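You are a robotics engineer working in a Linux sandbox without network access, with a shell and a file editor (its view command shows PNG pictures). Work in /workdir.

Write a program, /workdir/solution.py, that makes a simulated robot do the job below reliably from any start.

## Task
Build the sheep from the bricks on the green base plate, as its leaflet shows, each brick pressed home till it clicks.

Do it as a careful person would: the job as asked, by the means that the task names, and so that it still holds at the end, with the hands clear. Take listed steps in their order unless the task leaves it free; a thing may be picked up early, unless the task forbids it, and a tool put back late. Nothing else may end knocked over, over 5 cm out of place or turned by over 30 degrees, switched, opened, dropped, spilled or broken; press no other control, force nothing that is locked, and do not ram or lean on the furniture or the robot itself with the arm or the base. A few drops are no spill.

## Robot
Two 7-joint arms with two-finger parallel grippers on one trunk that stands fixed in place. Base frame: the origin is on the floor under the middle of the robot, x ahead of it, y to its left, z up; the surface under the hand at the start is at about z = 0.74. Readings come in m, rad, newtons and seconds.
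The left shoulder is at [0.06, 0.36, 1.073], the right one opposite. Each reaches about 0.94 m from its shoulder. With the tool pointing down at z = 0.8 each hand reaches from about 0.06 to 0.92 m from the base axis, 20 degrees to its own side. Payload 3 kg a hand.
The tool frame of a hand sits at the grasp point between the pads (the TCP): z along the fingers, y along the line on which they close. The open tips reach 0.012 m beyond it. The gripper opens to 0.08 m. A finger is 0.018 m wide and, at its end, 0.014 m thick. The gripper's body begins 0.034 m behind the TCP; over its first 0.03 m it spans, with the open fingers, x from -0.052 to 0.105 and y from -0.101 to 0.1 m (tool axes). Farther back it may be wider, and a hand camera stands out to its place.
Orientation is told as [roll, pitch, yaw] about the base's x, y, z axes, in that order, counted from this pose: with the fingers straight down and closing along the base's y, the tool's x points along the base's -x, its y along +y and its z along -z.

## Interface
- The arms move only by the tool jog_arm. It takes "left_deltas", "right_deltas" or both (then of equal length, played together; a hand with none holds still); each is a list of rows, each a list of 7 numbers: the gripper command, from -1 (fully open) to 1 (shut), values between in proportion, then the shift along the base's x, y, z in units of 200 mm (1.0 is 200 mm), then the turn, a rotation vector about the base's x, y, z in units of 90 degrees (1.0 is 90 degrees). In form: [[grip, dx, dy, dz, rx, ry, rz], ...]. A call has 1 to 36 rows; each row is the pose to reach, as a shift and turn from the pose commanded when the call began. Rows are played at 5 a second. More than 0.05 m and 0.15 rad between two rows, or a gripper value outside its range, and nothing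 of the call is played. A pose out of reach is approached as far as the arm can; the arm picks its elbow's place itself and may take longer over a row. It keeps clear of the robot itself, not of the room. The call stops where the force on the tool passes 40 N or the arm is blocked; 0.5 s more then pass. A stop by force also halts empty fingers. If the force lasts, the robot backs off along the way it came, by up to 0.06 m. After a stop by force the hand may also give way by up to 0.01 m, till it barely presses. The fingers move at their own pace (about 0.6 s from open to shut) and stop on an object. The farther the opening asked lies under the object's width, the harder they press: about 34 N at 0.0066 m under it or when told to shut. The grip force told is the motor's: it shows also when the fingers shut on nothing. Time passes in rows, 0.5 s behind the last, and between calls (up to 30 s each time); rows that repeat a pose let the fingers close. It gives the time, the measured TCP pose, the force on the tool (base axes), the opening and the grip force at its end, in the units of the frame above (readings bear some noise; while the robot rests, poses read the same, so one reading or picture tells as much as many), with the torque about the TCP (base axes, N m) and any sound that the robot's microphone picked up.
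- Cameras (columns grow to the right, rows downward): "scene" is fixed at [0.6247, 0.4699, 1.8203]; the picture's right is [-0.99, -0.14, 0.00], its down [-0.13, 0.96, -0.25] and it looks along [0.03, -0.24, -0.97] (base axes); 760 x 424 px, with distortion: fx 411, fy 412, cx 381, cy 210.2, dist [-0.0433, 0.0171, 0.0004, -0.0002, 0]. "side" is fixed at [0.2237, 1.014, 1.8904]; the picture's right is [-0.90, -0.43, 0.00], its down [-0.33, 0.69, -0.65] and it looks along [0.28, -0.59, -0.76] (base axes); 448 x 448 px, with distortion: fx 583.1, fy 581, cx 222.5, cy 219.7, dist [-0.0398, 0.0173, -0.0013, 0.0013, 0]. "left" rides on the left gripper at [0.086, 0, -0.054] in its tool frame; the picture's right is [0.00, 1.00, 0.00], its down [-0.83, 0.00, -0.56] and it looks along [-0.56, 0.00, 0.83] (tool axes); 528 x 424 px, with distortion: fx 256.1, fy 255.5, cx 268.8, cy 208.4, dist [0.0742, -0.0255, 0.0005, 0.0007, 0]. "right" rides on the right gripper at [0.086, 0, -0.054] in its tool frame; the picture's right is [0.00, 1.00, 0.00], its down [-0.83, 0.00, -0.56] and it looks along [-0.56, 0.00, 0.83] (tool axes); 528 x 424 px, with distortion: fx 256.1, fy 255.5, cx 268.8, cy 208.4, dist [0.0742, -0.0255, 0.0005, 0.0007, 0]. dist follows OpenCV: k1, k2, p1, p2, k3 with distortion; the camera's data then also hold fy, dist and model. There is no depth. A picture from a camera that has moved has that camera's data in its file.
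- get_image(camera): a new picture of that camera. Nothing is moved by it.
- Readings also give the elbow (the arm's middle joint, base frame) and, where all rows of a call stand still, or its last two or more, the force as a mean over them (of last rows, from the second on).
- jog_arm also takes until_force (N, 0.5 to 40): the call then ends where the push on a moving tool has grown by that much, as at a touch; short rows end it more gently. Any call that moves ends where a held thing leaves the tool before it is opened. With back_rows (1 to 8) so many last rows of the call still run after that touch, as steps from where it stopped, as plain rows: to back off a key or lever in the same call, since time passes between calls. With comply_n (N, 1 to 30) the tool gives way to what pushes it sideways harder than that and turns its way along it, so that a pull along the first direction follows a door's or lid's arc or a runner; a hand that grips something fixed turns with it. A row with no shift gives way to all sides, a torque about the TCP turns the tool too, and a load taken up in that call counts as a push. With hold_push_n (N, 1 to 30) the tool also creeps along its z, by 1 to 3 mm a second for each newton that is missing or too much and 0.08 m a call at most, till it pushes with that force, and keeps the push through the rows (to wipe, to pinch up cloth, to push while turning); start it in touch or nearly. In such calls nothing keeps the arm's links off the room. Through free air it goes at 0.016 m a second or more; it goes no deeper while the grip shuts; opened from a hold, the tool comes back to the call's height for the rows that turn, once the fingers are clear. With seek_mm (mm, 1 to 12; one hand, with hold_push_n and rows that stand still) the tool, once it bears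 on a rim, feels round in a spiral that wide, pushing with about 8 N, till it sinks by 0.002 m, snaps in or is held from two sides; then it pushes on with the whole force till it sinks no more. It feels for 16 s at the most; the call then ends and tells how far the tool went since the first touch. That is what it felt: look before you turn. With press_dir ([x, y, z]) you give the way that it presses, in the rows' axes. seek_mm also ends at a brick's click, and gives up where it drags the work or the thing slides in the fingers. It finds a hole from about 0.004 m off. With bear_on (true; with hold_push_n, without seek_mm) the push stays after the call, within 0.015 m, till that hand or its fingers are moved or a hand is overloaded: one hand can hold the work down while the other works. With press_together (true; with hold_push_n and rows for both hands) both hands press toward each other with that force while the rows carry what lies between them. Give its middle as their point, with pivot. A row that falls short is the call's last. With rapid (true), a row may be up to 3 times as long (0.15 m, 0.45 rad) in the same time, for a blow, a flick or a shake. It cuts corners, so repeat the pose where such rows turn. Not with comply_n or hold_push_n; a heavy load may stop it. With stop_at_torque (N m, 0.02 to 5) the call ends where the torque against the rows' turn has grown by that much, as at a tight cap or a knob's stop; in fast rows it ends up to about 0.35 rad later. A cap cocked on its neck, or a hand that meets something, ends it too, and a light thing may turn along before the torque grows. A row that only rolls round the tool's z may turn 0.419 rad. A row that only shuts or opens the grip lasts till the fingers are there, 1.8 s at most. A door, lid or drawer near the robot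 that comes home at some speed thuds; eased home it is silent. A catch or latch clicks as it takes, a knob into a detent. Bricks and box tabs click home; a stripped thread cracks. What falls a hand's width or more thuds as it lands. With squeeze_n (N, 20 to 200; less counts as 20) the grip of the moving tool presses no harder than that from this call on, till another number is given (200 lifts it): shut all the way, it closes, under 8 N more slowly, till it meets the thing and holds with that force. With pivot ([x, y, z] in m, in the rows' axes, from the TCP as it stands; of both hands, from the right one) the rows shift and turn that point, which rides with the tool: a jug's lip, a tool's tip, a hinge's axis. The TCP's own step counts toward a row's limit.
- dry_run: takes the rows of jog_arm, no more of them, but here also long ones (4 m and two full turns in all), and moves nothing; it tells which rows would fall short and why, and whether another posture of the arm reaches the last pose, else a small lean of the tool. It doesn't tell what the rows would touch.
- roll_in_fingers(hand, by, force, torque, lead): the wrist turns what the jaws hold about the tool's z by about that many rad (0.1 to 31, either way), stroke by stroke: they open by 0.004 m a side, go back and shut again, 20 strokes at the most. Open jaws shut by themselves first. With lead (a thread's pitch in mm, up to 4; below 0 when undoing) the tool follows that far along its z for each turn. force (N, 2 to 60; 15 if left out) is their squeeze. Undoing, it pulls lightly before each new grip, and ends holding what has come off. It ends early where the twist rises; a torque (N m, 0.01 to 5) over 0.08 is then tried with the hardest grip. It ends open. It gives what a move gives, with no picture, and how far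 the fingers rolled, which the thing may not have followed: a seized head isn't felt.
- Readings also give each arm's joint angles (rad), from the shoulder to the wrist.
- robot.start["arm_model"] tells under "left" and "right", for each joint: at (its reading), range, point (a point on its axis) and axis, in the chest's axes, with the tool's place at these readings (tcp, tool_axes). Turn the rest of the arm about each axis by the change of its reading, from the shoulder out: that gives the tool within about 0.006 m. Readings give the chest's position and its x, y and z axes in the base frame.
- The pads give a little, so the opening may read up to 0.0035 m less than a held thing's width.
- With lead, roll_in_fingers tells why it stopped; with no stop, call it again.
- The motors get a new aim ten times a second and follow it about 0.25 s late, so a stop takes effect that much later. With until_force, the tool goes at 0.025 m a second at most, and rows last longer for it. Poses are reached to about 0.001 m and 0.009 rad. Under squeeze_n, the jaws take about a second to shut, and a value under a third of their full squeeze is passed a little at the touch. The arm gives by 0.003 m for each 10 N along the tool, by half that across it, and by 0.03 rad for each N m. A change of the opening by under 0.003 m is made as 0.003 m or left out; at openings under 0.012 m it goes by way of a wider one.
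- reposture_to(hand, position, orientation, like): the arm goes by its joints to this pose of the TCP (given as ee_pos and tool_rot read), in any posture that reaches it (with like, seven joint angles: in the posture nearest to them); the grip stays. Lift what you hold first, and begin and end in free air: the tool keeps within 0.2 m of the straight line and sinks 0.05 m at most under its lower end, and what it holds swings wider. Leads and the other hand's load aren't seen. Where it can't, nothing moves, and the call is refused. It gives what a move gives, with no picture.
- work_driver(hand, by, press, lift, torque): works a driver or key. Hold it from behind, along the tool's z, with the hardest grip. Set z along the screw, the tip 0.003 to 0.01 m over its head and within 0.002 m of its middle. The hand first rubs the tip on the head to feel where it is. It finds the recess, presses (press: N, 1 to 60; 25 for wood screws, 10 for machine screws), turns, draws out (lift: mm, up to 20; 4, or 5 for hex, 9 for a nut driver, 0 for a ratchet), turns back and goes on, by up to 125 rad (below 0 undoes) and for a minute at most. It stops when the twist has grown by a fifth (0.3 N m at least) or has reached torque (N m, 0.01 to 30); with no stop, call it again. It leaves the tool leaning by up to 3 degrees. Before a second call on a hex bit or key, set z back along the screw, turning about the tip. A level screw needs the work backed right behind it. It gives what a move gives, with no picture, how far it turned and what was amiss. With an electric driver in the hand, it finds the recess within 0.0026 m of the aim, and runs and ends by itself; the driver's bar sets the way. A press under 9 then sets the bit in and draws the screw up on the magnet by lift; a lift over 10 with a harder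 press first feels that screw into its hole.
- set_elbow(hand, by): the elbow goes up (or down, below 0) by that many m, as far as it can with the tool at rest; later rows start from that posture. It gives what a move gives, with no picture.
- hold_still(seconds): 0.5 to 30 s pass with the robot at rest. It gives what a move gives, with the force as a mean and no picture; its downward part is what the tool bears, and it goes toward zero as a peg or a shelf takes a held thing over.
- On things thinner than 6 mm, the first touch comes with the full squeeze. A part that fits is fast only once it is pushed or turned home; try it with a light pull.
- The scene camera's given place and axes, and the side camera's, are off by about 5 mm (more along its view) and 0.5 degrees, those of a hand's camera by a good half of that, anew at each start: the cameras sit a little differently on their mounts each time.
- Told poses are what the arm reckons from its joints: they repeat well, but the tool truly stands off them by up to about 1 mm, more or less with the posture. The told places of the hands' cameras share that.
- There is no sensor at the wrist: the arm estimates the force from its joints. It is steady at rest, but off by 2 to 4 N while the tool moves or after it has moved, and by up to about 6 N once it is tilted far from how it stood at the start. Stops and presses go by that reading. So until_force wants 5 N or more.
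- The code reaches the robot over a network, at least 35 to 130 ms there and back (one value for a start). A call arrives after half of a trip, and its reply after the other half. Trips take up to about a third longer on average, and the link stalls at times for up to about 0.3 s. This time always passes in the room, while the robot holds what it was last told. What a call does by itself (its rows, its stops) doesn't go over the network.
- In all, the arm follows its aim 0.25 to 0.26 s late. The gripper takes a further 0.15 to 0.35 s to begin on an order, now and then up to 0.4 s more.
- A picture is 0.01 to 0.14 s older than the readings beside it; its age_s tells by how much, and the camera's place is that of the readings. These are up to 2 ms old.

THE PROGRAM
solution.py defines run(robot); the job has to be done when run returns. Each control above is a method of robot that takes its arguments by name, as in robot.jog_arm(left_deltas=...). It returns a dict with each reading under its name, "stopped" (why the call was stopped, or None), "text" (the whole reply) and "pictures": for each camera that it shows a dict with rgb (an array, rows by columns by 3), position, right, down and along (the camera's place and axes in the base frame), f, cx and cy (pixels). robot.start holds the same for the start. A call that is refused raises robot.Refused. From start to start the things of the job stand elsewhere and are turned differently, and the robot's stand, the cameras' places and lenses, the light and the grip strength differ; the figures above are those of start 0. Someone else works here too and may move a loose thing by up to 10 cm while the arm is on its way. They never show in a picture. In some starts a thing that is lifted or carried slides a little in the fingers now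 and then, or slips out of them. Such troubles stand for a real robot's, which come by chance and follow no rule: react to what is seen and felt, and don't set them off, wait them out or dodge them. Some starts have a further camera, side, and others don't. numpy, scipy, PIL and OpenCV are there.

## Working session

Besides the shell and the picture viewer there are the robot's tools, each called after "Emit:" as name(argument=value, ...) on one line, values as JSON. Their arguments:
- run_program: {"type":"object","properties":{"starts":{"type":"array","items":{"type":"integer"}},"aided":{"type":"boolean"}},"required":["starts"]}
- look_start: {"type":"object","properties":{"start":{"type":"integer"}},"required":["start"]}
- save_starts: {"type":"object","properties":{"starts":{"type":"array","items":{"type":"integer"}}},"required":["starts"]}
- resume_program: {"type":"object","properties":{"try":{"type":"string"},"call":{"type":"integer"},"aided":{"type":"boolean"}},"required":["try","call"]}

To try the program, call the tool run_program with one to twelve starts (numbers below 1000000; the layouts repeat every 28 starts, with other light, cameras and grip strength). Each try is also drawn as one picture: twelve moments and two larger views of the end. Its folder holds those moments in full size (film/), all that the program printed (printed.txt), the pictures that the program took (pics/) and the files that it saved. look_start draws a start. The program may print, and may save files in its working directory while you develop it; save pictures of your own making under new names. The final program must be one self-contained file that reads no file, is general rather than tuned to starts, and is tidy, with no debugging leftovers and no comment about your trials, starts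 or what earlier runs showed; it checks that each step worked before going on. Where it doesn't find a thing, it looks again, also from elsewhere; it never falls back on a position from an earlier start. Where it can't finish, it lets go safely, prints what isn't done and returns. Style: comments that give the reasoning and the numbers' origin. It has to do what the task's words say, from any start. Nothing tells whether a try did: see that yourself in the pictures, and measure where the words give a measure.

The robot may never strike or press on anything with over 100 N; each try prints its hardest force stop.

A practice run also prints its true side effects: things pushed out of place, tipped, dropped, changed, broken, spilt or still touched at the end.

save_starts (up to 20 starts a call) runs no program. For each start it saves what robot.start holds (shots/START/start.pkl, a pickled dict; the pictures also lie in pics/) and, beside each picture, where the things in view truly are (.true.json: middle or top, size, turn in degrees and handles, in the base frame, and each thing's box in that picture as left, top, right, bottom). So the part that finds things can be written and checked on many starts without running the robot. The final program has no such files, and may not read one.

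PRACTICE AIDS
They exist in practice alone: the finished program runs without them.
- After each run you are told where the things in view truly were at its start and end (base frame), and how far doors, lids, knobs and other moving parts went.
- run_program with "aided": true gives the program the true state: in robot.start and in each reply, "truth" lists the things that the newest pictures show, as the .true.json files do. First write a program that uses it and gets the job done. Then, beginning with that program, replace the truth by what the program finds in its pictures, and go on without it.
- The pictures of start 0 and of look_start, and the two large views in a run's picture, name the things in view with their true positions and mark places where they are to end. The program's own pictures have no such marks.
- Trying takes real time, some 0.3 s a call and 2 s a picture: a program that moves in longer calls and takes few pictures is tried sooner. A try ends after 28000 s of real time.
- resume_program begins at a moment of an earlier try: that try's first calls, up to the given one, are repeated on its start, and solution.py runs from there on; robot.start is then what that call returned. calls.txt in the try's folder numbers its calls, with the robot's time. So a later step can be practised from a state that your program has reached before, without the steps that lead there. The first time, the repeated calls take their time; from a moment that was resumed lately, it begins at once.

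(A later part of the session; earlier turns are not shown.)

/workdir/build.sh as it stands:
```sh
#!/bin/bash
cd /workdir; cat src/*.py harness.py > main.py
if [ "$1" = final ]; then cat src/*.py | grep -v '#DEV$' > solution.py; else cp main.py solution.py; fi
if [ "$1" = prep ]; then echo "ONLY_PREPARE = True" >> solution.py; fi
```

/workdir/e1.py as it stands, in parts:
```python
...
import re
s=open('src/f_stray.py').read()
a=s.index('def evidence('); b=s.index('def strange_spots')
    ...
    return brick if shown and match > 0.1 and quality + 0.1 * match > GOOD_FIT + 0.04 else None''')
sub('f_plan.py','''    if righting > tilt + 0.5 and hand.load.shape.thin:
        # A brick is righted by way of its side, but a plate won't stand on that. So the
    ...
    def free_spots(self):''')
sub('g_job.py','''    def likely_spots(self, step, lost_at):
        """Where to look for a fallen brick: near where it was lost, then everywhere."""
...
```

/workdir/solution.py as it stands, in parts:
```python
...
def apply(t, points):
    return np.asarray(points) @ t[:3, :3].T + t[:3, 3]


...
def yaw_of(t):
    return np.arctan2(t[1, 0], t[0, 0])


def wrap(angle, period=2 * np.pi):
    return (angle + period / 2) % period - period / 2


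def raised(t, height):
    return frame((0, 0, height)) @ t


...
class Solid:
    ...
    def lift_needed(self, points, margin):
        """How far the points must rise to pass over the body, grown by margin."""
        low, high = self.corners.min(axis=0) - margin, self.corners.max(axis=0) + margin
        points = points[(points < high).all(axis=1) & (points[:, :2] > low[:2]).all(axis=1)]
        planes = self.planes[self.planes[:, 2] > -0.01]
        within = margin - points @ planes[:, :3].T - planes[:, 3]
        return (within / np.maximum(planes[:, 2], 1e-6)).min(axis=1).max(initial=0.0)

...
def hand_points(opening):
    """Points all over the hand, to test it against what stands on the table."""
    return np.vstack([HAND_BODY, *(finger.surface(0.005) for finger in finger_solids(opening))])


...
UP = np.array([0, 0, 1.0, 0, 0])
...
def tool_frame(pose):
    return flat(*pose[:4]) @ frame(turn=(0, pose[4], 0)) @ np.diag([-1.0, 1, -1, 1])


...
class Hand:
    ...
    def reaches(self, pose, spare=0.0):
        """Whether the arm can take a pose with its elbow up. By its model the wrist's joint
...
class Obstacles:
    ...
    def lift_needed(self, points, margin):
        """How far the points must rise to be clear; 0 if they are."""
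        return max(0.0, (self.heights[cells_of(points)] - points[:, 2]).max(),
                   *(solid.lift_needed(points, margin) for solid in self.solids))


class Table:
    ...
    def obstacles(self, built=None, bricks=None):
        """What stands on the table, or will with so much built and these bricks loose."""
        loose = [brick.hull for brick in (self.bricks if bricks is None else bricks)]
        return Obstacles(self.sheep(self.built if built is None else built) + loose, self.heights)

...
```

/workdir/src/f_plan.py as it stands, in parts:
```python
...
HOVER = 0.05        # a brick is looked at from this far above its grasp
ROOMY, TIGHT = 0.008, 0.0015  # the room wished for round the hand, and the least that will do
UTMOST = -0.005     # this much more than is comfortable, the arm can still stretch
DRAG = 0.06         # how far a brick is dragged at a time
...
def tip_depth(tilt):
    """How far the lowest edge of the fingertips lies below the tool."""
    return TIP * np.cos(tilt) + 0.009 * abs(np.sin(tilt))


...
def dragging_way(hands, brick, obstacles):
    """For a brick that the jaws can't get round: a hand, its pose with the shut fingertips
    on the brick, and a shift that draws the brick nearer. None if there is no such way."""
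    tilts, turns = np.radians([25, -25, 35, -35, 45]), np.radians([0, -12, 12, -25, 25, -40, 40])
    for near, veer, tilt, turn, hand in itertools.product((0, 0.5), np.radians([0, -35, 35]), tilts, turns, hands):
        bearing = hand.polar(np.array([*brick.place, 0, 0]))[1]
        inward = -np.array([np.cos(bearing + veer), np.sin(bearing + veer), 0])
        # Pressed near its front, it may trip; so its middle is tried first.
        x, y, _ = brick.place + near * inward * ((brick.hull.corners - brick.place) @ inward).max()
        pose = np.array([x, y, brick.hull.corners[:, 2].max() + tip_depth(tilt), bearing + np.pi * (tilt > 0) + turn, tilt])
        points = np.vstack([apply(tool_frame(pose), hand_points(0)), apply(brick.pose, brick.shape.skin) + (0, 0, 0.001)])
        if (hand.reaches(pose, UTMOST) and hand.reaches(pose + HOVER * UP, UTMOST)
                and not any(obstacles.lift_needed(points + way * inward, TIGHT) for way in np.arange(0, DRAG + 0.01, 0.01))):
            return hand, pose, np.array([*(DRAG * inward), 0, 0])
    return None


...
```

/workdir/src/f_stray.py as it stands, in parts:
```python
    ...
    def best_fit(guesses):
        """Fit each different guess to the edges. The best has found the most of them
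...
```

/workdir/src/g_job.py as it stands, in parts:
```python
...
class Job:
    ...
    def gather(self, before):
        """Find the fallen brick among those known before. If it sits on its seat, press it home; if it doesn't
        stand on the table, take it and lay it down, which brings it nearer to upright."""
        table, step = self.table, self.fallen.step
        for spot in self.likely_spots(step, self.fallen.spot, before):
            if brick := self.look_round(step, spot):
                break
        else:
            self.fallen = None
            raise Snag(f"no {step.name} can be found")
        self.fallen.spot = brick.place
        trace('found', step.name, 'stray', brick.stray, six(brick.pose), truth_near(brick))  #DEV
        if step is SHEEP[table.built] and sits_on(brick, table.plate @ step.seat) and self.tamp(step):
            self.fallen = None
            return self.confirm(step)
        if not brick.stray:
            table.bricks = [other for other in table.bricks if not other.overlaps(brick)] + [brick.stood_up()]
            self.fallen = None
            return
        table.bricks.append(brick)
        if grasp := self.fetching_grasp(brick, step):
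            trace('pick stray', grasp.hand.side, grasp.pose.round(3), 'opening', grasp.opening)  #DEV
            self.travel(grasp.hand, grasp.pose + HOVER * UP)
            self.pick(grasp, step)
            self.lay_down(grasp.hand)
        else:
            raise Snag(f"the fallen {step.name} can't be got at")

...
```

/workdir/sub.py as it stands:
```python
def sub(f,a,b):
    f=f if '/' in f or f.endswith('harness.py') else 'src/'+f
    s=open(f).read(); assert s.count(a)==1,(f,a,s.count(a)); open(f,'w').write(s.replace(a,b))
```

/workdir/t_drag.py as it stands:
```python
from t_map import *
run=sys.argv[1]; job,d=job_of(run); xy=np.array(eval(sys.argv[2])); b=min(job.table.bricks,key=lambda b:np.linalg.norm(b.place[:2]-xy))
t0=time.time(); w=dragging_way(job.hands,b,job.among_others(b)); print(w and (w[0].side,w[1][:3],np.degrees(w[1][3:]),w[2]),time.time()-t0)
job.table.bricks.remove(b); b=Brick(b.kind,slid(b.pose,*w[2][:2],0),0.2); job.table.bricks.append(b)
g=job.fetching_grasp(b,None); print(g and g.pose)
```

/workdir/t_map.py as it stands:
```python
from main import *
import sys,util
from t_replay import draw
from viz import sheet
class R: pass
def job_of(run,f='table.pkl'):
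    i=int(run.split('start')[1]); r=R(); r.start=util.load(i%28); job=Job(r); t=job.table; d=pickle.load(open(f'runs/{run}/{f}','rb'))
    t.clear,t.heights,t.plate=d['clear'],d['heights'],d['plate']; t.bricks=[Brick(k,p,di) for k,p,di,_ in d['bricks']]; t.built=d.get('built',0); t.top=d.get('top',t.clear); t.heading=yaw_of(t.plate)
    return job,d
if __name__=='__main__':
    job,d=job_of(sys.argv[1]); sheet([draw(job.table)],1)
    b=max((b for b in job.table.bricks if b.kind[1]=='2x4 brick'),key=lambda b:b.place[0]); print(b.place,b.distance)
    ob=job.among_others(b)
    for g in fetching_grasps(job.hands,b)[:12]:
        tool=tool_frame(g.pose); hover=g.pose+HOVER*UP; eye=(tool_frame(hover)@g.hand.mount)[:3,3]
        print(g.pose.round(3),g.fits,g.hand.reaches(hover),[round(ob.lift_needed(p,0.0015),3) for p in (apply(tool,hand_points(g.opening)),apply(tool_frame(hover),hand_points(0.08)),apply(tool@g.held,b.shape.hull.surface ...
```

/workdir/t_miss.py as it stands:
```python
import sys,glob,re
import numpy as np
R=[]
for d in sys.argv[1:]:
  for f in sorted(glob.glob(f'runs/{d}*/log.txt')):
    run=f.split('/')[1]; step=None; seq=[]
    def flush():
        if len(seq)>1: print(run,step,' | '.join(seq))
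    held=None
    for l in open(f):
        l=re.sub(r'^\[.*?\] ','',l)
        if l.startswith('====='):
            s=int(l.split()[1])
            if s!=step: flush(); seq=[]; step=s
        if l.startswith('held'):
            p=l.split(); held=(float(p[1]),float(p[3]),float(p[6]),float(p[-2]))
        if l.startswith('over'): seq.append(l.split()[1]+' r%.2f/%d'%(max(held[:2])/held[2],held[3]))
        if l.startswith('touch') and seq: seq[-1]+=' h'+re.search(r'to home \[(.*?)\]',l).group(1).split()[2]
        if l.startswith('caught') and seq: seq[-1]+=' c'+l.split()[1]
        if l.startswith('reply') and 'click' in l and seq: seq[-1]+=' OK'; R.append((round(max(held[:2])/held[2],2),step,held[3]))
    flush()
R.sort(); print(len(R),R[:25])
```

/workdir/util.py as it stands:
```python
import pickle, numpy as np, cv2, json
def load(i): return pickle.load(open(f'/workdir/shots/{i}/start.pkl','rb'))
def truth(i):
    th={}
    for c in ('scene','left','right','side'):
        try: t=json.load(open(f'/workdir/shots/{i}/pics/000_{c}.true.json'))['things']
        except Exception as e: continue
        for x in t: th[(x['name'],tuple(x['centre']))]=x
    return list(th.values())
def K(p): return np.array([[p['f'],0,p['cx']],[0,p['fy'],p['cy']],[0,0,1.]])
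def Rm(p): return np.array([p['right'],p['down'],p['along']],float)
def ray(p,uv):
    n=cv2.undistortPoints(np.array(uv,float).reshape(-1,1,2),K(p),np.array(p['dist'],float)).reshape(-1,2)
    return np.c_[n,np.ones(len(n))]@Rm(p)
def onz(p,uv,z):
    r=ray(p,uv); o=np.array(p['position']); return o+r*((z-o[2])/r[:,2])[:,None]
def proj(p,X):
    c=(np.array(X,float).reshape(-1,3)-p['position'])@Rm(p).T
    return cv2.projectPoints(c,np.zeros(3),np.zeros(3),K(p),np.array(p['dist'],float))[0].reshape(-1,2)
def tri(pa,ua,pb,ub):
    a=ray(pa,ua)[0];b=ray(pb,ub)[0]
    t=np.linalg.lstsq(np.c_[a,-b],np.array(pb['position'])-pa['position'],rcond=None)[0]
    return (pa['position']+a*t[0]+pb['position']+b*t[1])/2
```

```bash
cd /workdir && cat harness.py && cat digest.py && (time timeout 550 python t_plan.py 2>&1 | tail -35)
```

```text
# ======== dev harness (never in the final file) ========
import pickle, time, traceback
np.set_printoptions(suppress=True, linewidth=250, precision=4)
LOG = None; SPY = None; JOB = None
def trace(*a):
    if LOG: print(f'[{SPY.ncall} v{SPY.npic}]', *a, file=LOG, flush=True)
def six(t): return ' '.join(f'{v*1000:.2f}' for v in t[:3,3])+' | '+' '.join(f'{v*1000:.0f}' for v in rotvec(t))
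def trace_hand(h, tag, home=None):
    trace(tag, 'off', ((h.pose-h.aim)*1000).round(1), 'to home', None if home is None else ((h.pose-h.unwound(home))*1000).round(2), 'F', h.force, 'o', h.opening, h.sounds)
def trace_table(t):
    bad=[]
    if SPY and SPY.truth:
        for b in t.bricks:
            x=min(SPY.truth,key=lambda x:np.linalg.norm(x['centre'][:2]-b.place[:2]))
            d=np.linalg.norm(x['centre'][:2]-b.place[:2])
            if d<0.03 and (kind_of(x['name'])!=b.kind or d>0.004): bad.append((b.kind,kind_of(x['name']),float(round(d,3)),float(round(b.distance,2))))
    trace('table', len(t.bricks), 'far', sum(b.distance>0.3 for b in t.bricks), 'doubt', sum(b.doubtful for b in t.bricks), 'plate', None if t.plate is None else t.plate[:2,3].round(3), bad or '')
def truth_rel(step):
    if not SPY.truth: return ''
    p=[x for x in SPY.truth if 'base plate' in x['name']]; b=[x for x in SPY.truth if kind_of(x['name'])==step.kind]
    if not p or not b: return ''
    P=flat(*p[0]['centre'][:2],TABLE,JOB.table.heading+wrap(np.radians(p[0]['yaw'])-JOB.table.heading,np.pi)); s=(P@step.seat)
    x=min(b,key=lambda x:np.linalg.norm(x['centre']-s[:3,3])); r=apply(inverse(s),x['centre'])-(0,0,(step.shape.height+0.004)/2)
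    return f"TRUE {(r*1000).round(0)} tilt {x['tilt']}"
class Spy:
    def __init__(s, robot):
        s.robot, s.start, s.Refused = robot, robot.start, robot.Refused
        s.truth = robot.start.get('truth'); s.npic = 0; s.ncall = 0
    def __getattr__(s, name):
        def call(**kw):
            r = getattr(s.robot, name)(**kw); s.ncall += 1
            if name == 'get_image':
                s.npic += 1; s.truth = r.get('truth')
                pickle.dump(dict(pic=r['pictures'][kw['camera']], truth=r.get('truth'), **getattr(s, 'meta', {})), open(f'v{s.npic:03d}.pkl', 'wb'))
            if name not in ('get_image','dry_run'):
                for h in ('left','right'):
                    if h+'_deltas' in kw or kw.get('hand')==h: print(s.ncall,name[:3],h[0],r[h+'_ee_pos'],r[h+'_tool_rot'],r[h+'_joint angles'],r[h+'_elbow'],file=JLOG,flush=True)
            if r.get('stopped') or r.get('heard'): trace('reply', r.get('stopped'), r.get('heard'))
            return r
        return call
_look = Hand.look
def look(s):
    s.robot.meta = dict(tool=s.tool, mount=s.mount, opening=s.opening, side=s.side, held=s.held, load=SHEEP.index(s.load) if s.load else None, plate=JOB.table.plate, built=JOB.table.built)
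    return _look(s)
Hand.look = look
_init = Job.__init__
def init(s, robot):
    global JOB; JOB = s; _init(s, robot)
Job.__init__ = init
_prepare = Job.prepare
def prepare(s):
    _prepare(s); t=s.table
    pickle.dump(dict(clear=t.clear,heights=t.heights,plate=t.plate,bricks=[(b.kind,b.pose,b.distance,b.doubtful) for b in t.bricks]),open('table.pkl','wb'))
    if ONLY_PREPARE: raise KeyboardInterrupt
Job.prepare = prepare
NAMES={'two-by-two brick':'2x2 brick','two-by-three brick':'2x3 brick','two-by-four brick':'2x4 brick','one-by-two brick':'1x2 brick','two-by-two sloped brick':'slope','round brick':'round brick','two-by-two building plate':'2x2 plate','two-by-four building plate':'2x4 plate','two-by-six building plate':'2x6 plate','one-by-four building plate':'1x4 plate','base plate':'10x6 base plate'}
def kind_of(n):
    c,r=n.split(' ',1); return (c,NAMES.get(r))
def truth_near(brick):
    b=[x for x in SPY.truth or [] if kind_of(x['name'])==brick.kind]
    if not b: return ''
    x=min(b,key=lambda x:np.linalg.norm(x['centre']-brick.place)); return f"TRUE off {((brick.place-x['centre'])*1000).round(0)} tilt {x['tilt']} mine {np.degrees(np.arccos(np.clip(brick.pose[2,2],-1,1))):.0f}"
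_fallen_brick = fallen_brick
def fallen_brick(views, table, kind, spot):
    if SPY:
        pickle.dump(dict(views=list(range(SPY.npic-len(views)+1,SPY.npic+1)),kind=kind,spot=spot,plate=table.plate,built=table.built,clear=table.clear,top=table.top,heights=table.heights,bricks=[(b.kind,b.pose,b.distance,b.doubtful) for b in table.bricks]),open(f'fall{SPY.npic:03d}.pkl','wb'))
    if STOP_AT_FALL: raise KeyboardInterrupt
    return _fallen_brick(views, table, kind, spot)
STOP_AT_FALL = False
ONLY_PREPARE = False
TRIES = 12
_run = run
def run(robot):
    global LOG, SPY, JLOG; JLOG=open('joints.txt','w'); LOG = open('log.txt','w'); SPY = Spy(robot); t0=time.time()
    try: _run(SPY)
    except KeyboardInterrupt: pass
    except Exception: trace(traceback.format_exc()); print(traceback.format_exc()[-300:])
    trace('END', JOB.table.built, 'real', round(time.time()-t0), 'cpu', round(time.process_time()))
# one-line-per-event digest of runs: digest.py 025
import sys,glob,re
for d in sorted(glob.glob(f'runs/{sys.argv[1]}*'),key=lambda d:int(d.split('start')[1])):
    L=open(d+'/log.txt').read().splitlines(); step=''; ev=[]; overs=0; first=0; n=0
    for l in L:
        m=l.split('] ',1)[-1]
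        if m.startswith('====='): step=m.split()[1]
        if m.startswith('over'): overs+=1
        if m.startswith('confirm'): n+=1
        if m.startswith('SNAG'): ev.append(f'{step}:{m[5:].replace("the ","").replace("arm stopped: ","")[:46]}@{l[1:].split()[0]}')
        if m.startswith('found'): ev.append('found('+('stray ' if 'True' in m else '')+m.split('TRUE')[-1].strip()[-16:].split(']')[-1].strip()+')')
        if m.startswith('tamp'): ev.append(f'{step}:tamp'+m.split()[1][0])
        if m.startswith('caught') and float(m.split()[1])>0.5: ev.append(f'{step}:caught')
        if m.startswith('untangle'): ev.append('untangle')
        if m.startswith('#####'): ev.append('\n   '+m[6:40] if 'drop' in m else m[6:60])
        if 'Error' in l: ev.append('CRASH '+l[:80])
    print(d[9:],L[-1].split('] ')[-1],L[-1].split()[0][1:],'calls; presses',overs,'/',n,'|','; '.join(ev))
0 H-139 r0/0(2x6 plate) Y-19 top 0.16 1.3s
1 H120 l35/0(ite slope) l52/0(und brickX) Y-18 top 0.16 2.7s
2 H95 r0/0(2x6 plate) Y-19 top 0.16 1.4s
3 H-85 room:l0/0(ack slope) r35/-0(2x2 brick) Y-17 top 0.16 1.7s
4 H-119 l15/0(ack slope) r0/0(und brick) Y-18 top 0.16 2.4s
5 H-103 l25/0(1x2 brickX) Y-17 top 0.16 1.4s
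6 H-153 room:l0/0(2x3 brickX) l15/0(1x2 brick) Y-19 top 0.16 1.5s
7 H-93 r0/-0(2x6 plate) r0/0(2x4 brick) r0/-0(ack slope) l45/-8(1x2 brick) Y-17 top 0.16 2.5s
8 H171 room:l15/0(1x2 brickX) Y-18 top 0.16 1.5s
9 H-111 room:l15/0(2x3 brickX) r0/0(2x2 plateX) Y-18 top 0.16 1.5s
10 H-119 Y-18 top 0.16 1.2s
11 H90 r45/-0(2x3 brick) Y-19 top 0.16 2.2s
12 H130 Y-19 top 0.16 1.2s
13 H178 room:l0/0(1x2 brick) Y-19 top 0.16 1.3s
14 H104 room:l0/0(2x2 plate) l25/0(ite slopeX) l25/0(2x3 brickX) Y-19 top 0.16 2.7s
15 H-90 room:l0/-0(2x4 brickX) Y-18 top 0.16 1.5s
16 H-112 l0/0(2x2 brickX) r0/0(2x2 brick) l15/0(2x4 brickX) r0/0(2x4 brickX) r0/0(2x3 brickX) r15/-0(und brick) Y-18 top 0.16 2.9s
17 H177 r15/0(2x2 brickX) l0/-0(2x6 plate) Y-18 top 0.16 1.3s
18 H-81 room:l0/0(ack slope) Y-18 top 0.16 1.3s
19 H177 room:l0/-0(ite slope) l15/0(2x2 brick) r15/-0(2x2 plate) l45/-8(ack slope) Y-19 top 0.16 2.4s
20 H168 l15/0(1x4 plateX) r0/0(ack slope) Y-19 top 0.16 1.5s
21 H-94 room:l0/0(1x2 brick) l15/8(2x2 plate) Y-18 top 0.16 1.7s
22 H-78 room:r0/0(2x2 brickX) l15/0(2x3 brick) l0/-0(ack slope) Y-18 top 0.16 2.0s
23 H-99 room:l0/0(ack slope) r0/0(2x2 brickX) Y-19 top 0.16 1.8s
24 H98 l15/0(2x3 brickX) Y-19 top 0.16 1.5s
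25 H-82 l35/-16(ite slope) l45/0(2x4 brick) l15/0(2x2 plate) Y-18 top 0.16 2.0s
26 H-99 Y-18 top 0.16 1.0s
27 H-90 l25/0(2x4 brick) Y-18 top 0.16 1.3s
real	0m48.963s
user	0m48.948s
sys	0m0.083s
```

```bash
cd /workdir && ./build.sh final && awk 'length>118{print FILENAME": "FNR": "length": "$0}' solution.py; python -m py_compile solution.py && wc solution.py; python -m pyflakes solution.py 2>&1 | head; grep -n "trace\|DEV" solution.py
```

```text
solution.py: 840: 119:         self.masks = {"red": thing & (blue < -0.85) & (green < -0.28), "green": thing & (green > 0.3) & (blue > -0.85),
solution.py: 1313: 124:         pose = np.array([x, y, brick.hull.corners[:, 2].max() + tip_depth(tilt), bearing + np.pi * (tilt > 0) + turn, tilt])
solution.py: 1314: 122:         points = np.vstack([apply(tool_frame(pose), hand_points(0)), apply(brick.pose, brick.shape.skin) + (0, 0, 0.001)])
solution.py: 1316: 125:                 and not any(obstacles.lift_needed(points + way * inward, TIGHT) for way in np.arange(0, DRAG + 0.01, 0.01))):
solution.py: 1390: 121:     for radius, tilt in [inner[[0, 4]], *((r, inner[4]) for r in (0.7, 0.6, 0.5) if r < inner[0]), (0.42, 0), (0.55, 0)]:
solution.py: 1391: 124:         corners = np.array([ends[0], *([radius, end[1], level, np.clip(end[3], -2.6, 2.6), tilt] for end in ends), ends[1]])
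solution.py: 1533: 123:     quality, pose = best_fit([pose @ side for side in sides if np.allclose(np.abs(side[:3, :3] @ size), size, atol=0.005)])
solution.py: 1544: 135:     return (np.abs(off[:3, 3]) < (0.002, 0.002, 0.006)).all() and off[2, 2] > 0.98 and abs(wrap(yaw_of(off), brick.shape.period)) < 0.1
  2078  13020 105441 solution.py
python3.13: No module named pyflakes
1871:        # The push is eased off, but for a trace: a pull could pop a small brick off again.
```

```bash
cd /workdir && cat sub.py && python - <<'EOF'
from sub import sub
sub('d_find.py','''        self.masks = {"red": thing & (blue < -0.85) & (green < -0.28), "green": thing & (green > 0.3) & (blue > -0.85),
                      "yellow": thing & (blue < -0.95) & (green > 0.08), "black": thing & grey & dark,
                      "white": thing & grey & ~dark & (np.abs(green) < 0.08)}''','''        self.masks = {"red": thing & (blue < -0.85) & (green < -0.28),
                      "yellow": thing & (blue < -0.95) & (green > 0.08),
                      "green": thing & (blue > -0.85) & (green > 0.3),
                      "black": thing & grey & dark,
                      "white": thing & grey & ~dark & (np.abs(green) < 0.08)}''')
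sub('f_plan.py','''        pose = np.array([x, y, brick.hull.corners[:, 2].max() + tip_depth(tilt), bearing + np.pi * (tilt > 0) + turn, tilt])
        points = np.vstack([apply(tool_frame(pose), hand_points(0)), apply(brick.pose, brick.shape.skin) + (0, 0, 0.001)])
        if (hand.reaches(pose, UTMOST) and hand.reaches(pose + HOVER * UP, UTMOST)
                and not any(obstacles.lift_needed(points + way * inward, TIGHT) for way in np.arange(0, DRAG + 0.01, 0.01))):''','''        pose = np.array([x, y, top + tip_depth(tilt), bearing + np.pi * (tilt > 0) + turn, tilt])
        points = np.vstack([apply(tool_frame(pose), hand_points(0)), skin])
        swept = (points + way * inward for way in np.arange(0, DRAG + 0.01, 0.01))
        if (hand.reaches(pose, UTMOST) and hand.reaches(pose + HOVER * UP, UTMOST)
                and not any(obstacles.lift_needed(each, TIGHT) for each in swept)):''')
sub('f_plan.py','''    tilts, turns = np.radians([25, -25, 35, -35, 45]), np.radians([0, -12, 12, -25, 25, -40, 40])
''','''    tilts, turns = np.radians([25, -25, 35, -35, 45]), np.radians([0, -12, 12, -25, 25, -40, 40])
    top, skin = brick.hull.corners[:, 2].max(), apply(raised(brick.pose, 0.001), brick.shape.skin)
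''')
sub('f_plan.py','''    for radius, tilt in [inner[[0, 4]], *((r, inner[4]) for r in (0.7, 0.6, 0.5) if r < inner[0]), (0.42, 0), (0.55, 0)]:
        corners = np.array([ends[0], *([radius, end[1], level, np.clip(end[3], -2.6, 2.6), tilt] for end in ends), ends[1]])
''','''    drawn_in = [(radius, inner[4]) for radius in (0.7, 0.6, 0.5) if radius < inner[0]]
    for radius, tilt in [inner[[0, 4]], *drawn_in, (0.42, 0), (0.55, 0)]:
        swing = [(radius, end[1], level, np.clip(end[3], -2.6, 2.6), tilt) for end in ends]
        corners = np.array([ends[0], *swing, ends[1]])
''')
sub('f_stray.py','''    quality, pose = best_fit([pose @ side for side in sides if np.allclose(np.abs(side[:3, :3] @ size), size, atol=0.005)])
''','''    alike = [side for side in sides if np.allclose(np.abs(side[:3, :3] @ size), size, atol=0.005)]
    quality, pose = best_fit([pose @ side for side in alike])
''')
sub('f_stray.py','''    return (np.abs(off[:3, 3]) < (0.002, 0.002, 0.006)).all() and off[2, 2] > 0.98 and abs(wrap(yaw_of(off), brick.shape.period)) < 0.1''','''    return ((np.abs(off[:3, 3]) < (0.002, 0.002, 0.006)).all() and off[2, 2] > 0.98
            and abs(wrap(yaw_of(off), brick.shape.period)) < 0.1)''')
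sub('g_job.py','''        """Find the fallen brick among those known before. If it sits on its seat, press it home; if it doesn't
        stand on the table, take it and lay it down, which brings it nearer to upright."""''','''        """Find the fallen brick; before lists the loose ones that were known till then. If
        it sits on its seat, press it home. If it doesn't stand on the table, take it and
        lay it down, which brings it nearer to upright."""''')
EOF
./build.sh && python -m py_compile solution.py && timeout 300 python t_drag.py 2>&1 | tail -5
```

```text
def sub(f,a,b):
    f=f if '/' in f or f.endswith('harness.py') else 'src/'+f
    s=open(f).read(); assert s.count(a)==1,(f,a,s.count(a)); open(f,'w').write(s.replace(a,b))
Traceback (most recent call last):
  File "/workdir/t_drag.py", line 2, in <module>
    run=sys.argv[1]; job,d=job_of(run); xy=np.array(eval(sys.argv[2])); b=min(job.table.bricks,key=lambda b:np.linalg.norm(b.place[:2]-xy))
        ~~~~~~~~^^^
IndexError: list index out of range
```

```bash
cd /workdir && cat t_drag.py; ls runs | tail -30; du -sh runs; df -h /workdir | tail -1
```

```text
from t_map import *
run=sys.argv[1]; job,d=job_of(run); xy=np.array(eval(sys.argv[2])); b=min(job.table.bricks,key=lambda b:np.linalg.norm(b.place[:2]-xy))
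t0=time.time(); w=dragging_way(job.hands,b,job.among_others(b)); print(w and (w[0].side,w[1][:3],np.degrees(w[1][3:]),w[2]),time.time()-t0)
job.table.bricks.remove(b); b=Brick(b.kind,slid(b.pose,*w[2][:2],0),0.2); job.table.bricks.append(b)
g=job.fetching_grasp(b,None); print(g and g.pose)
023_start0
024_start0
025_start15
025_start2
025_start29
025_start31
025_start35
025_start39
025_start4
025_start42
025_start44
025_start47
025_start50
025_start9
026_start2
026_start25
026_start31
026_start33
026_start36
026_start38
026_start39
026_start40
027_start41
027_start45
027_start46
027_start48
028_start41
028_start48
028_start49
028_start51
6.7G	runs
/dev/vda        252G  8.2G   73G  11% /
```

Emit:
run_program(starts=[2,36,69,73,74,76,77,79], aided=true)

```text
start 2: the program ran to its end; ended at 721 s after 474 calls; force stops 0; side effects: none; picture: runs/029_start2/film.png
truly, at the start (base frame, m): green base plate middle [0.523, 0.299, 0.745], turned 95.0 degrees; black two-by-two brick middle [0.63, 0.326, 0.752], turned 13.0 degrees; black two-by-two brick middle [0.52, 0.07, 0.752], turned -26.0 degrees; white two-by-six building plate middle [0.773, -0.08, 0.745], turned -128.0 degrees; white two-by-four brick middle [0.363, 0.345, 0.752], turned -122.0 degrees; white two-by-four brick middle [0.734, 0.375, 0.752], turned 28.0 degrees; white two-by-four brick middle [0.65, 0.247, 0.752], turned -171.0 degrees; white two-by-two sloped brick middle [0.643, 0.409, 0.752], turned -74.0 degrees; white two-by-two brick middle [0.74, 0.148, 0.752], turned 28.0 degrees; white two-by-four building plate middle [0.594, 0.546, 0.745], turned -57.0 degrees; red two-by-two building plate middle [0.546, -0.032, 0.745], turned -151.0 degrees; black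 two-by-three brick middle [0.75, 0.266, 0.752], turned -125.0 degrees; black one-by-four building plate middle [0.636, 0.641, 0.745], turned 69.0 degrees; black two-by-two sloped brick middle [0.633, 0.19, 0.752], turned -60.0 degrees; white one-by-two brick middle [0.476, 0.552, 0.752], turned -169.0 degrees; yellow round brick middle [0.553, 0.166, 0.752], turned 160.0 degrees
truly, at the end (base frame, m): green base plate middle [0.517, 0.296, 0.745], turned 96.0 degrees; black two-by-two brick middle [0.52, 0.264, 0.758], turned 6.0 degrees; black two-by-two brick middle [0.514, 0.328, 0.758], turned 6.0 degrees; white two-by-six building plate middle [0.517, 0.296, 0.771], turned -84.0 degrees; white two-by-four brick middle [0.513, 0.328, 0.784], turned -84.0 degrees; white two-by-four brick middle [0.517, 0.296, 0.803], turned 96.0 degrees; white two-by-four brick middle [0.52, 0.264, 0.784], turned -84.0 degrees; white two-by-two sloped brick middle [0.521, 0.248, 0.803], turned -84.0 degrees; white two-by-two brick middle [0.512, 0.344, 0.803], turned 96.0 degrees; white two-by-four building plate middle [0.517, 0.296, 0.816], turned -84.0 degrees; red two-by-two building plate middle [0.512, 0.344, 0.816], turned -84.0 degrees; black two-by-three brick middle [0.511, 0.352, 0.829], turned -84.0 degrees; black one-by-four building plate middle [0.513, 0.336, 0.841], turned 6.0 degrees; black two-by-two sloped brick middle [0.51, 0.36, 0.848], turned 96.0 degrees; white one-by-two brick middle [0.512, 0.336, 0.854], turned -175.0 degrees; yellow round brick middle [0.555, 0.235, 0.758], turned -84.0 degrees
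The sheep is built.

start 36: the program ran to its end; ended at 926 s after 591 calls; force stops 1, the hardest at 40 N; side effects: none; picture: runs/029_start36/film.png
truly, at the start (base frame, m): green base plate middle [0.632, 0.35, 0.745], turned -9.0 degrees; black two-by-two brick middle [0.769, 0.45, 0.752], turned 22.0 degrees; black two-by-two brick middle [0.73, 0.217, 0.752], turned -176.0 degrees; white two-by-six building plate middle [0.569, 0.104, 0.745], turned -138.0 degrees; white two-by-four brick middle [0.773, 0.656, 0.752], turned -40.0 degrees; white two-by-four brick middle [0.623, 0.639, 0.752], turned -166.0 degrees; white two-by-four brick middle [0.788, 0.538, 0.752], turned 70.0 degrees; white two-by-two sloped brick middle [0.697, 0.664, 0.752], turned 128.0 degrees; white two-by-two brick middle [0.472, 0.258, 0.752], turned -148.0 degrees; white two-by-four building plate middle [0.506, 0.468, 0.745], turned 95.0 degrees; red two-by-two building plate middle [0.633, 0.248, 0.745], turned -91.0 degrees; black two-by-three brick middle [0.445, 0.176, 0.752], turned -53.0 degrees; black one-by-four building plate middle [0.626, 0.461, 0.745], turned 174.0 degrees; black two-by-two sloped brick middle [0.742, 0.034, 0.752], turned -61.0 degrees; white one-by-two brick middle [0.878, 0.331, 0.752], turned 130.0 degrees; yellow round brick middle [0.835, 0.26, 0.752], turned -99.0 degrees
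truly, at the end (base frame, m): green base plate middle [0.638, 0.351, 0.745], turned -8.0 degrees; black two-by-two brick middle [0.606, 0.355, 0.758], turned -8.0 degrees; black two-by-two brick middle [0.67, 0.346, 0.758], turned 172.0 degrees; white two-by-six building plate middle [0.638, 0.351, 0.771], turned 172.0 degrees; white two-by-four brick middle [0.638, 0.351, 0.803], turned -8.0 degrees; white two-by-four brick middle [0.606, 0.355, 0.784], turned 172.0 degrees; white two-by-four brick middle [0.67, 0.346, 0.784], turned -8.0 degrees; white two-by-two sloped brick middle [0.686, 0.344, 0.803], turned -8.0 degrees; white two-by-two brick middle [0.591, 0.357, 0.803], turned -98.0 degrees; white two-by-four building plate middle [0.638, 0.35, 0.816], turned -8.0 degrees; red two-by-two building plate middle [0.591, 0.357, 0.816], turned -98.0 degrees; black two-by-three brick middle [0.583, 0.358, 0.829], turned -8.0 degrees; black one-by-four building plate middle [0.599, 0.356, 0.841], turned 82.0 degrees; black two-by-two sloped brick middle [0.575, 0.359, 0.848], turned 172.0 degrees; white one-by-two brick middle [0.599, 0.356, 0.854], turned 82.0 degrees; yellow round brick middle [0.706, 0.373, 0.758], turned 172.0 degrees
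The sheep is built.

start 69: the program ran to its end; ended at 758 s after 527 calls; force stops 0; side effects: none; picture: runs/029_start69/film.png
truly, at the start (base frame, m): green base plate middle [0.614, 0.33, 0.745], turned -2.0 degrees; black two-by-two brick middle [0.622, 0.57, 0.752], turned -91.0 degrees; black two-by-two brick middle [0.58, 0.241, 0.752], turned 108.0 degrees; white two-by-six building plate middle [0.58, 0.102, 0.745], turned -98.0 degrees; white two-by-four brick middle [0.371, 0.597, 0.752], turned 25.0 degrees; white two-by-four brick middle [0.782, 0.531, 0.752], turned 31.0 degrees; white two-by-four brick middle [0.632, -0.07, 0.752], turned 161.0 degrees; white two-by-two sloped brick middle [0.587, 0.645, 0.752], turned -72.0 degrees; white two-by-two brick middle [0.691, 0.181, 0.752], turned 70.0 degrees; white two-by-four building plate middle [0.567, 0.5, 0.745], turned 22.0 degrees; red two-by-two building plate middle [0.661, 0.121, 0.745], turned 97.0 degrees; black two-by-three brick middle [0.411, 0.148, 0.752], turned -158.0 degrees; black one-by-four building plate middle [0.417, 0.479, 0.745], turned 138.0 degrees; black two-by-two sloped brick middle [0.676, 0.043, 0.752], turned 32.0 degrees; white one-by-two brick middle [0.677, 0.416, 0.752], turned 69.0 degrees; yellow round brick middle [0.435, 0.246, 0.752], turned 12.0 degrees
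truly, at the end (base frame, m): green base plate middle [0.613, 0.334, 0.745], turned -2.0 degrees; black two-by-two brick middle [0.645, 0.333, 0.758], turned -92.0 degrees; black two-by-two brick middle [0.581, 0.335, 0.758], turned 178.0 degrees; white two-by-six building plate middle [0.613, 0.334, 0.771], turned -2.0 degrees; white two-by-four brick middle [0.581, 0.335, 0.784], turned -2.0 degrees; white two-by-four brick middle [0.613, 0.334, 0.803], turned -2.0 degrees; white two-by-four brick middle [0.645, 0.333, 0.784], turned 178.0 degrees; white two-by-two sloped brick middle [0.565, 0.335, 0.803], turned 178.0 degrees; white two-by-two brick middle [0.661, 0.333, 0.803], turned 88.0 degrees; white two-by-four building plate middle [0.613, 0.334, 0.816], turned -2.0 degrees; red two-by-two building plate middle [0.661, 0.333, 0.816], turned 88.0 degrees; black two-by-three brick middle [0.669, 0.332, 0.828], turned 178.0 degrees; black one-by-four building plate middle [0.653, 0.333, 0.841], turned 88.0 degrees; black two-by-two sloped brick middle [0.677, 0.332, 0.848], turned -2.0 degrees; white one-by-two brick middle [0.653, 0.333, 0.854], turned 88.0 degrees; yellow round brick middle [0.548, 0.304, 0.758], turned 88.0 degrees
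The sheep is built.

start 73: the program ran to its end; ended at 737 s after 496 calls; force stops 0; side effects: none; picture: runs/029_start73/film.png
truly, at the start (base frame, m): green base plate middle [0.517, 0.158, 0.745], turned 177.0 degrees; black two-by-two brick middle [0.609, 0.56, 0.752], turned 20.0 degrees; black two-by-two brick middle [0.831, -0.041, 0.752], turned 111.0 degrees; white two-by-six building plate middle [0.805, 0.069, 0.745], turned -168.0 degrees; white two-by-four brick middle [0.551, 0.391, 0.752], turned -176.0 degrees; white two-by-four brick middle [0.652, 0.481, 0.752], turned -108.0 degrees; white two-by-four brick middle [0.537, 0.035, 0.752], turned -153.0 degrees; white two-by-two sloped brick middle [0.673, 0.332, 0.752], turned 15.0 degrees; white two-by-two brick middle [0.352, 0.044, 0.752], turned -179.0 degrees; white two-by-four building plate middle [0.45, 0.309, 0.745], turned -147.0 degrees; red two-by-two building plate middle [0.646, 0.127, 0.745], turned -78.0 degrees; black two-by-three brick middle [0.708, 0.276, 0.752], turned -162.0 degrees; black one-by-four building plate middle [0.67, 0.569, 0.745], turned -61.0 degrees; black two-by-two sloped brick middle [0.626, -0.098, 0.752], turned -22.0 degrees; white one-by-two brick middle [0.727, 0.447, 0.752], turned -53.0 degrees; yellow round brick middle [0.655, 0.004, 0.752], turned 172.0 degrees
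truly, at the end (base frame, m): green base plate middle [0.513, 0.16, 0.745], turned 178.0 degrees; black two-by-two brick middle [0.545, 0.159, 0.758], turned -2.0 degrees; black two-by-two brick middle [0.481, 0.161, 0.758], turned 178.0 degrees; white two-by-six building plate middle [0.513, 0.16, 0.771], turned 178.0 degrees; white two-by-four brick middle [0.481, 0.161, 0.784], turned 178.0 degrees; white two-by-four brick middle [0.513, 0.16, 0.803], turned 178.0 degrees; white two-by-four brick middle [0.545, 0.159, 0.784], turned 178.0 degrees; white two-by-two sloped brick middle [0.561, 0.159, 0.803], turned -2.0 degrees; white two-by-two brick middle [0.465, 0.162, 0.803], turned 178.0 degrees; white two-by-four building plate middle [0.513, 0.16, 0.816], turned 178.0 degrees; red two-by-two building plate middle [0.465, 0.162, 0.816], turned -92.0 degrees; black two-by-three brick middle [0.457, 0.162, 0.829], turned 178.0 degrees; black one-by-four building plate middle [0.473, 0.162, 0.841], turned -92.0 degrees; black two-by-two sloped brick middle [0.449, 0.162, 0.848], turned 178.0 degrees; white one-by-two brick middle [0.473, 0.162, 0.854], turned -92.0 degrees; yellow round brick middle [0.578, 0.19, 0.758], turned 178.0 degrees
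The sheep is built.

start 74: the program ran to its end; ended at 866 s after 584 calls; force stops 0; side effects: none; picture: runs/029_start74/film.png
truly, at the start (base frame, m): green base plate middle [0.58, 0.29, 0.745], turned -81.0 degrees; black two-by-two brick middle [0.428, 0.638, 0.752], turned 140.0 degrees; black two-by-two brick middle [0.666, 0.427, 0.752], turned -39.0 degrees; white two-by-six building plate middle [0.408, 0.048, 0.745], turned 71.0 degrees; white two-by-four brick middle [0.65, 0.61, 0.752], turned -108.0 degrees; white two-by-four brick middle [0.457, 0.412, 0.752], turned 160.0 degrees; white two-by-four brick middle [0.633, 0.114, 0.752], turned -27.0 degrees; white two-by-two sloped brick middle [0.683, 0.247, 0.752], turned -144.0 degrees; white two-by-two brick middle [0.635, -0.113, 0.752], turned -173.0 degrees; white two-by-four building plate middle [0.756, 0.301, 0.745], turned -11.0 degrees; red two-by-two building plate middle [0.786, 0.034, 0.745], turned 5.0 degrees; black two-by-three brick middle [0.408, 0.278, 0.752], turned 108.0 degrees; black one-by-four building plate middle [0.507, 0.575, 0.745], turned -163.0 degrees; black two-by-two sloped brick middle [0.72, 0.107, 0.752], turned 125.0 degrees; white one-by-two brick middle [0.752, 0.494, 0.752], turned -50.0 degrees; yellow round brick middle [0.51, 0.032, 0.752], turned -66.0 degrees
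truly, at the end (base frame, m): green base plate middle [0.579, 0.288, 0.745], turned -80.0 degrees; black two-by-two brick middle [0.585, 0.257, 0.758], turned 100.0 degrees; black two-by-two brick middle [0.574, 0.32, 0.758], turned -80.0 degrees; white two-by-six building plate middle [0.579, 0.288, 0.771], turned 100.0 degrees; white two-by-four brick middle [0.579, 0.288, 0.803], turned -80.0 degrees; white two-by-four brick middle [0.574, 0.32, 0.784], turned 100.0 degrees; white two-by-four brick middle [0.585, 0.257, 0.784], turned -80.0 degrees; white two-by-two sloped brick middle [0.571, 0.335, 0.803], turned 100.0 degrees; white two-by-two brick middle [0.588, 0.241, 0.803], turned -170.0 degrees; white two-by-four building plate middle [0.579, 0.288, 0.816], turned -80.0 degrees; red two-by-two building plate middle [0.588, 0.241, 0.816], turned 100.0 degrees; black two-by-three brick middle [0.589, 0.233, 0.829], turned 100.0 degrees; black one-by-four building plate middle [0.586, 0.249, 0.841], turned -170.0 degrees; black two-by-two sloped brick middle [0.59, 0.225, 0.848], turned -80.0 degrees; white one-by-two brick middle [0.586, 0.249, 0.854], turned 10.0 degrees; yellow round brick middle [0.537, 0.345, 0.758], turned 10.0 degrees
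The sheep is built.

start 76: the program ran to its end; ended at 738 s after 490 calls; force stops 0; side effects: none; picture: runs/029_start76/film.png
truly, at the start (base frame, m): green base plate middle [0.564, 0.218, 0.745], turned -12.0 degrees; black two-by-two brick middle [0.693, 0.255, 0.752], turned 81.0 degrees; black two-by-two brick middle [0.716, -0.07, 0.752], turned 94.0 degrees; white two-by-six building plate middle [0.624, 0.046, 0.745], turned 111.0 degrees; white two-by-four brick middle [0.789, 0.329, 0.752], turned 159.0 degrees; white two-by-four brick middle [0.631, 0.489, 0.752], turned 10.0 degrees; white two-by-four brick middle [0.799, 0.134, 0.752], turned -96.0 degrees; white two-by-two sloped brick middle [0.652, 0.425, 0.752], turned -119.0 degrees; white two-by-two brick middle [0.709, 0.038, 0.752], turned 161.0 degrees; white two-by-four building plate middle [0.465, 0.585, 0.745], turned 3.0 degrees; red two-by-two building plate middle [0.779, 0.221, 0.745], turned 159.0 degrees; black two-by-three brick middle [0.577, 0.336, 0.752], turned 83.0 degrees; black one-by-four building plate middle [0.873, 0.53, 0.745], turned -62.0 degrees; black two-by-two sloped brick middle [0.809, -0.134, 0.752], turned -20.0 degrees; white one-by-two brick middle [0.721, 0.338, 0.752], turned -91.0 degrees; yellow round brick middle [0.461, -0.025, 0.752], turned 97.0 degrees
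truly, at the end (base frame, m): green base plate middle [0.564, 0.221, 0.745], turned -12.0 degrees; black two-by-two brick middle [0.596, 0.214, 0.758], turned 78.0 degrees; black two-by-two brick middle [0.533, 0.227, 0.758], turned 78.0 degrees; white two-by-six building plate middle [0.564, 0.221, 0.771], turned 168.0 degrees; white two-by-four brick middle [0.596, 0.214, 0.784], turned 168.0 degrees; white two-by-four brick middle [0.533, 0.227, 0.784], turned -12.0 degrees; white two-by-four brick middle [0.564, 0.221, 0.803], turned -12.0 degrees; white two-by-two sloped brick middle [0.611, 0.211, 0.803], turned -12.0 degrees; white two-by-two brick middle [0.517, 0.23, 0.803], turned 168.0 degrees; white two-by-four building plate middle [0.564, 0.221, 0.816], turned -12.0 degrees; red two-by-two building plate middle [0.517, 0.23, 0.816], turned 168.0 degrees; black two-by-three brick middle [0.509, 0.232, 0.829], turned -12.0 degrees; black one-by-four building plate middle [0.525, 0.229, 0.841], turned -102.0 degrees; black two-by-two sloped brick middle [0.501, 0.234, 0.848], turned 168.0 degrees; white one-by-two brick middle [0.525, 0.229, 0.854], turned -102.0 degrees; yellow round brick middle [0.633, 0.239, 0.758], turned 168.0 degrees
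The sheep is built.

start 77: the program ran to its end; ended at 762 s after 495 calls; force stops 0; side effects: none; picture: runs/029_start77/film.png
truly, at the start (base frame, m): green base plate middle [0.636, 0.251, 0.745], turned 86.0 degrees; black two-by-two brick middle [0.647, 0.461, 0.752], turned 93.0 degrees; black two-by-two brick middle [0.518, 0.246, 0.752], turned -112.0 degrees; white two-by-six building plate middle [0.799, 0.1, 0.745], turned 143.0 degrees; white two-by-four brick middle [0.386, 0.603, 0.752], turned -138.0 degrees; white two-by-four brick middle [0.798, 0.529, 0.752], turned 63.0 degrees; white two-by-four brick middle [0.658, 0.08, 0.752], turned -147.0 degrees; white two-by-two sloped brick middle [0.672, 0.592, 0.752], turned 171.0 degrees; white two-by-two brick middle [0.531, 0.116, 0.752], turned 148.0 degrees; white two-by-four building plate middle [0.534, 0.386, 0.745], turned -117.0 degrees; red two-by-two building plate middle [0.797, -0.014, 0.745], turned -47.0 degrees; black two-by-three brick middle [0.76, 0.276, 0.752], turned -84.0 degrees; black one-by-four building plate middle [0.543, 0.628, 0.745], turned 11.0 degrees; black two-by-two sloped brick middle [0.457, 0.229, 0.752], turned 92.0 degrees; white one-by-two brick middle [0.622, 0.405, 0.752], turned 82.0 degrees; yellow round brick middle [0.642, -0.051, 0.752], turned -145.0 degrees
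truly, at the end (base frame, m): green base plate middle [0.632, 0.254, 0.745], turned 85.0 degrees; black two-by-two brick middle [0.629, 0.222, 0.758], turned 85.0 degrees; black two-by-two brick middle [0.634, 0.286, 0.758], turned -95.0 degrees; white two-by-six building plate middle [0.631, 0.254, 0.771], turned 85.0 degrees; white two-by-four brick middle [0.629, 0.222, 0.784], turned 85.0 degrees; white two-by-four brick middle [0.631, 0.254, 0.803], turned 85.0 degrees; white two-by-four brick middle [0.634, 0.286, 0.784], turned -95.0 degrees; white two-by-two sloped brick middle [0.635, 0.302, 0.803], turned 85.0 degrees; white two-by-two brick middle [0.627, 0.206, 0.803], turned 175.0 degrees; white two-by-four building plate middle [0.631, 0.254, 0.816], turned -95.0 degrees; red two-by-two building plate middle [0.627, 0.206, 0.816], turned 85.0 degrees; black two-by-three brick middle [0.627, 0.198, 0.829], turned -95.0 degrees; black one-by-four building plate middle [0.628, 0.214, 0.841], turned -5.0 degrees; black two-by-two sloped brick middle [0.626, 0.191, 0.848], turned -95.0 degrees; white one-by-two brick middle [0.628, 0.214, 0.854], turned -5.0 degrees; yellow round brick middle [0.605, 0.321, 0.758], turned -95.0 degrees
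The sheep is built.

start 79: the program ran to its end; ended at 740 s after 491 calls; force stops 0; side effects: none; picture: runs/029_start79/film.png
truly, at the start (base frame, m): green base plate middle [0.688, 0.248, 0.745], turned 81.0 degrees; black two-by-two brick middle [0.823, 0.348, 0.752], turned 174.0 degrees; black two-by-two brick middle [0.721, -0.149, 0.752], turned -103.0 degrees; white two-by-six building plate middle [0.518, 0.119, 0.745], turned -102.0 degrees; white two-by-four brick middle [0.417, 0.31, 0.752], turned -57.0 degrees; white two-by-four brick middle [0.662, 0.443, 0.752], turned -28.0 degrees; white two-by-four brick middle [0.562, 0.232, 0.752], turned -123.0 degrees; white two-by-two sloped brick middle [0.676, 0.602, 0.752], turned 129.0 degrees; white two-by-two brick middle [0.591, -0.18, 0.752], turned 19.0 degrees; white two-by-four building plate middle [0.806, 0.223, 0.745], turned 123.0 degrees; red two-by-two building plate middle [0.771, 0.039, 0.745], turned -168.0 degrees; black two-by-three brick middle [0.417, 0.063, 0.752], turned -128.0 degrees; black one-by-four building plate middle [0.499, 0.354, 0.745], turned 94.0 degrees; black two-by-two sloped brick middle [0.626, 0.126, 0.752], turned 171.0 degrees; white one-by-two brick middle [0.742, 0.427, 0.752], turned -58.0 degrees; yellow round brick middle [0.682, 0.092, 0.752], turned -142.0 degrees
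truly, at the end (base frame, m): green base plate middle [0.688, 0.25, 0.745], turned 80.0 degrees; black two-by-two brick middle [0.694, 0.282, 0.758], turned 80.0 degrees; black two-by-two brick middle [0.683, 0.219, 0.758], turned -100.0 degrees; white two-by-six building plate middle [0.688, 0.25, 0.771], turned -100.0 degrees; white two-by-four brick middle [0.688, 0.25, 0.803], turned -100.0 degrees; white two-by-four brick middle [0.683, 0.219, 0.784], turned -100.0 degrees; white two-by-four brick middle [0.694, 0.282, 0.784], turned -100.0 degrees; white two-by-two sloped brick middle [0.697, 0.297, 0.803], turned 80.0 degrees; white two-by-two brick middle [0.68, 0.203, 0.803], turned 80.0 degrees; white two-by-four building plate middle [0.688, 0.25, 0.816], turned 80.0 degrees; red two-by-two building plate middle [0.68, 0.203, 0.816], turned 170.0 degrees; black two-by-three brick middle [0.679, 0.195, 0.829], turned -100.0 degrees; black one-by-four building plate middle [0.681, 0.211, 0.841], turned 170.0 degrees; black two-by-two sloped brick middle [0.677, 0.187, 0.848], turned -100.0 degrees; white one-by-two brick middle [0.681, 0.211, 0.854], turned -10.0 degrees; yellow round brick middle [0.668, 0.319, 0.758], turned 170.0 degrees
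The sheep is built.
```

```bash
cd /workdir && python digest.py 029; cp -r src src_ctx9a; python t_miss.py 029 | tail -40
```

```text
start2 END 15 real 974 cpu 58 474 calls; presses 16 / 15 | 14:base plate isn't where it was@464
start36 END 15 real 1205 cpu 68 591 calls; presses 16 / 15 | 6:caught; 12:black slope has gone astray@424; found(tilt 0 mine 1)
start69 END 15 real 1024 cpu 56 527 calls; presses 20 / 15 | 
start73 END 15 real 974 cpu 57 496 calls; presses 15 / 15 | 2:white 2x6 plate has gone astray@129; found(tilt 0 mine 0); 6:white 2x4 brick has gone astray@258; found(tilt 0 mine 2)
start74 END 15 real 1133 cpu 63 584 calls; presses 17 / 15 | 
start76 END 15 real 966 cpu 64 490 calls; presses 15 / 15 | 12:black slope can't be got at@386
start77 END 15 real 994 cpu 55 495 calls; presses 15 / 15 | 
start79 END 15 real 984 cpu 58 491 calls; presses 15 / 15 | 1:black 2x2 brick isn't where it was@110
029_start2 3 0.0,0.0 r0.82/60 h5.7 c0.08 | 0.8,0.0 r1.00/0 h2. OK
029_start36 11 0.0,0.0 r1.27/0 h4.4 c-0.03 | 0.8,0.0 r1.27/0 h3.2 OK
029_start69 10 0.0,0.0 r1.00/0 h4.5 c0.07 | 0.8,0.0 r1.00/0 h3.5 OK
029_start69 13 0.0,0.0 r1.07/90 h3.9 c-0.09 | 0.8,0.0 r1.07/90 h3.9 c0.09 | -0.8,0.0 r1.10/-60 h4. c-0.0 | 0.0,0.8 r1.07/-60 h3.9 c0.08 | -0.0,-0.8 r1.07/-60 h2.9 OK
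029_start74 10 0.0,0.0 r1.00/0 h4.1 c0.04 | 0.8,0.0 r1.00/0 h3.2 OK
029_start74 13 0.0,0.0 r1.20/120 h4.3 c-0.01 | 0.8,0.0 r1.19/120 h3.6 OK
120 [(0.84, 5, 90.0), (0.89, 8, 60.0), (0.94, 8, 30.0), (0.95, 4, 30.0), (0.96, 5, -60.0), (0.96, 13, 60.0), (0.97, 8, 30.0), (0.97, 14, -60.0), (0.98, 7, -90.0), (0.98, 14, -60.0), (0.98, 14, -60.0), (0.98, 14, 0.0), (0.99, 6, 30.0), (0.99, 8, 30.0), (0.99, 8, 30.0), (1.0, 0, 0.0), (1.0, 1, 0.0), (1.0, 1, 0.0), (1.0, 1, 0.0), (1.0, 1, 0.0), (1.0, 1, 30.0), (1.0, 2, 0.0), (1.0, 2, 0.0), (1.0, 2, 0.0), (1.0, 2, 0.0)]
```

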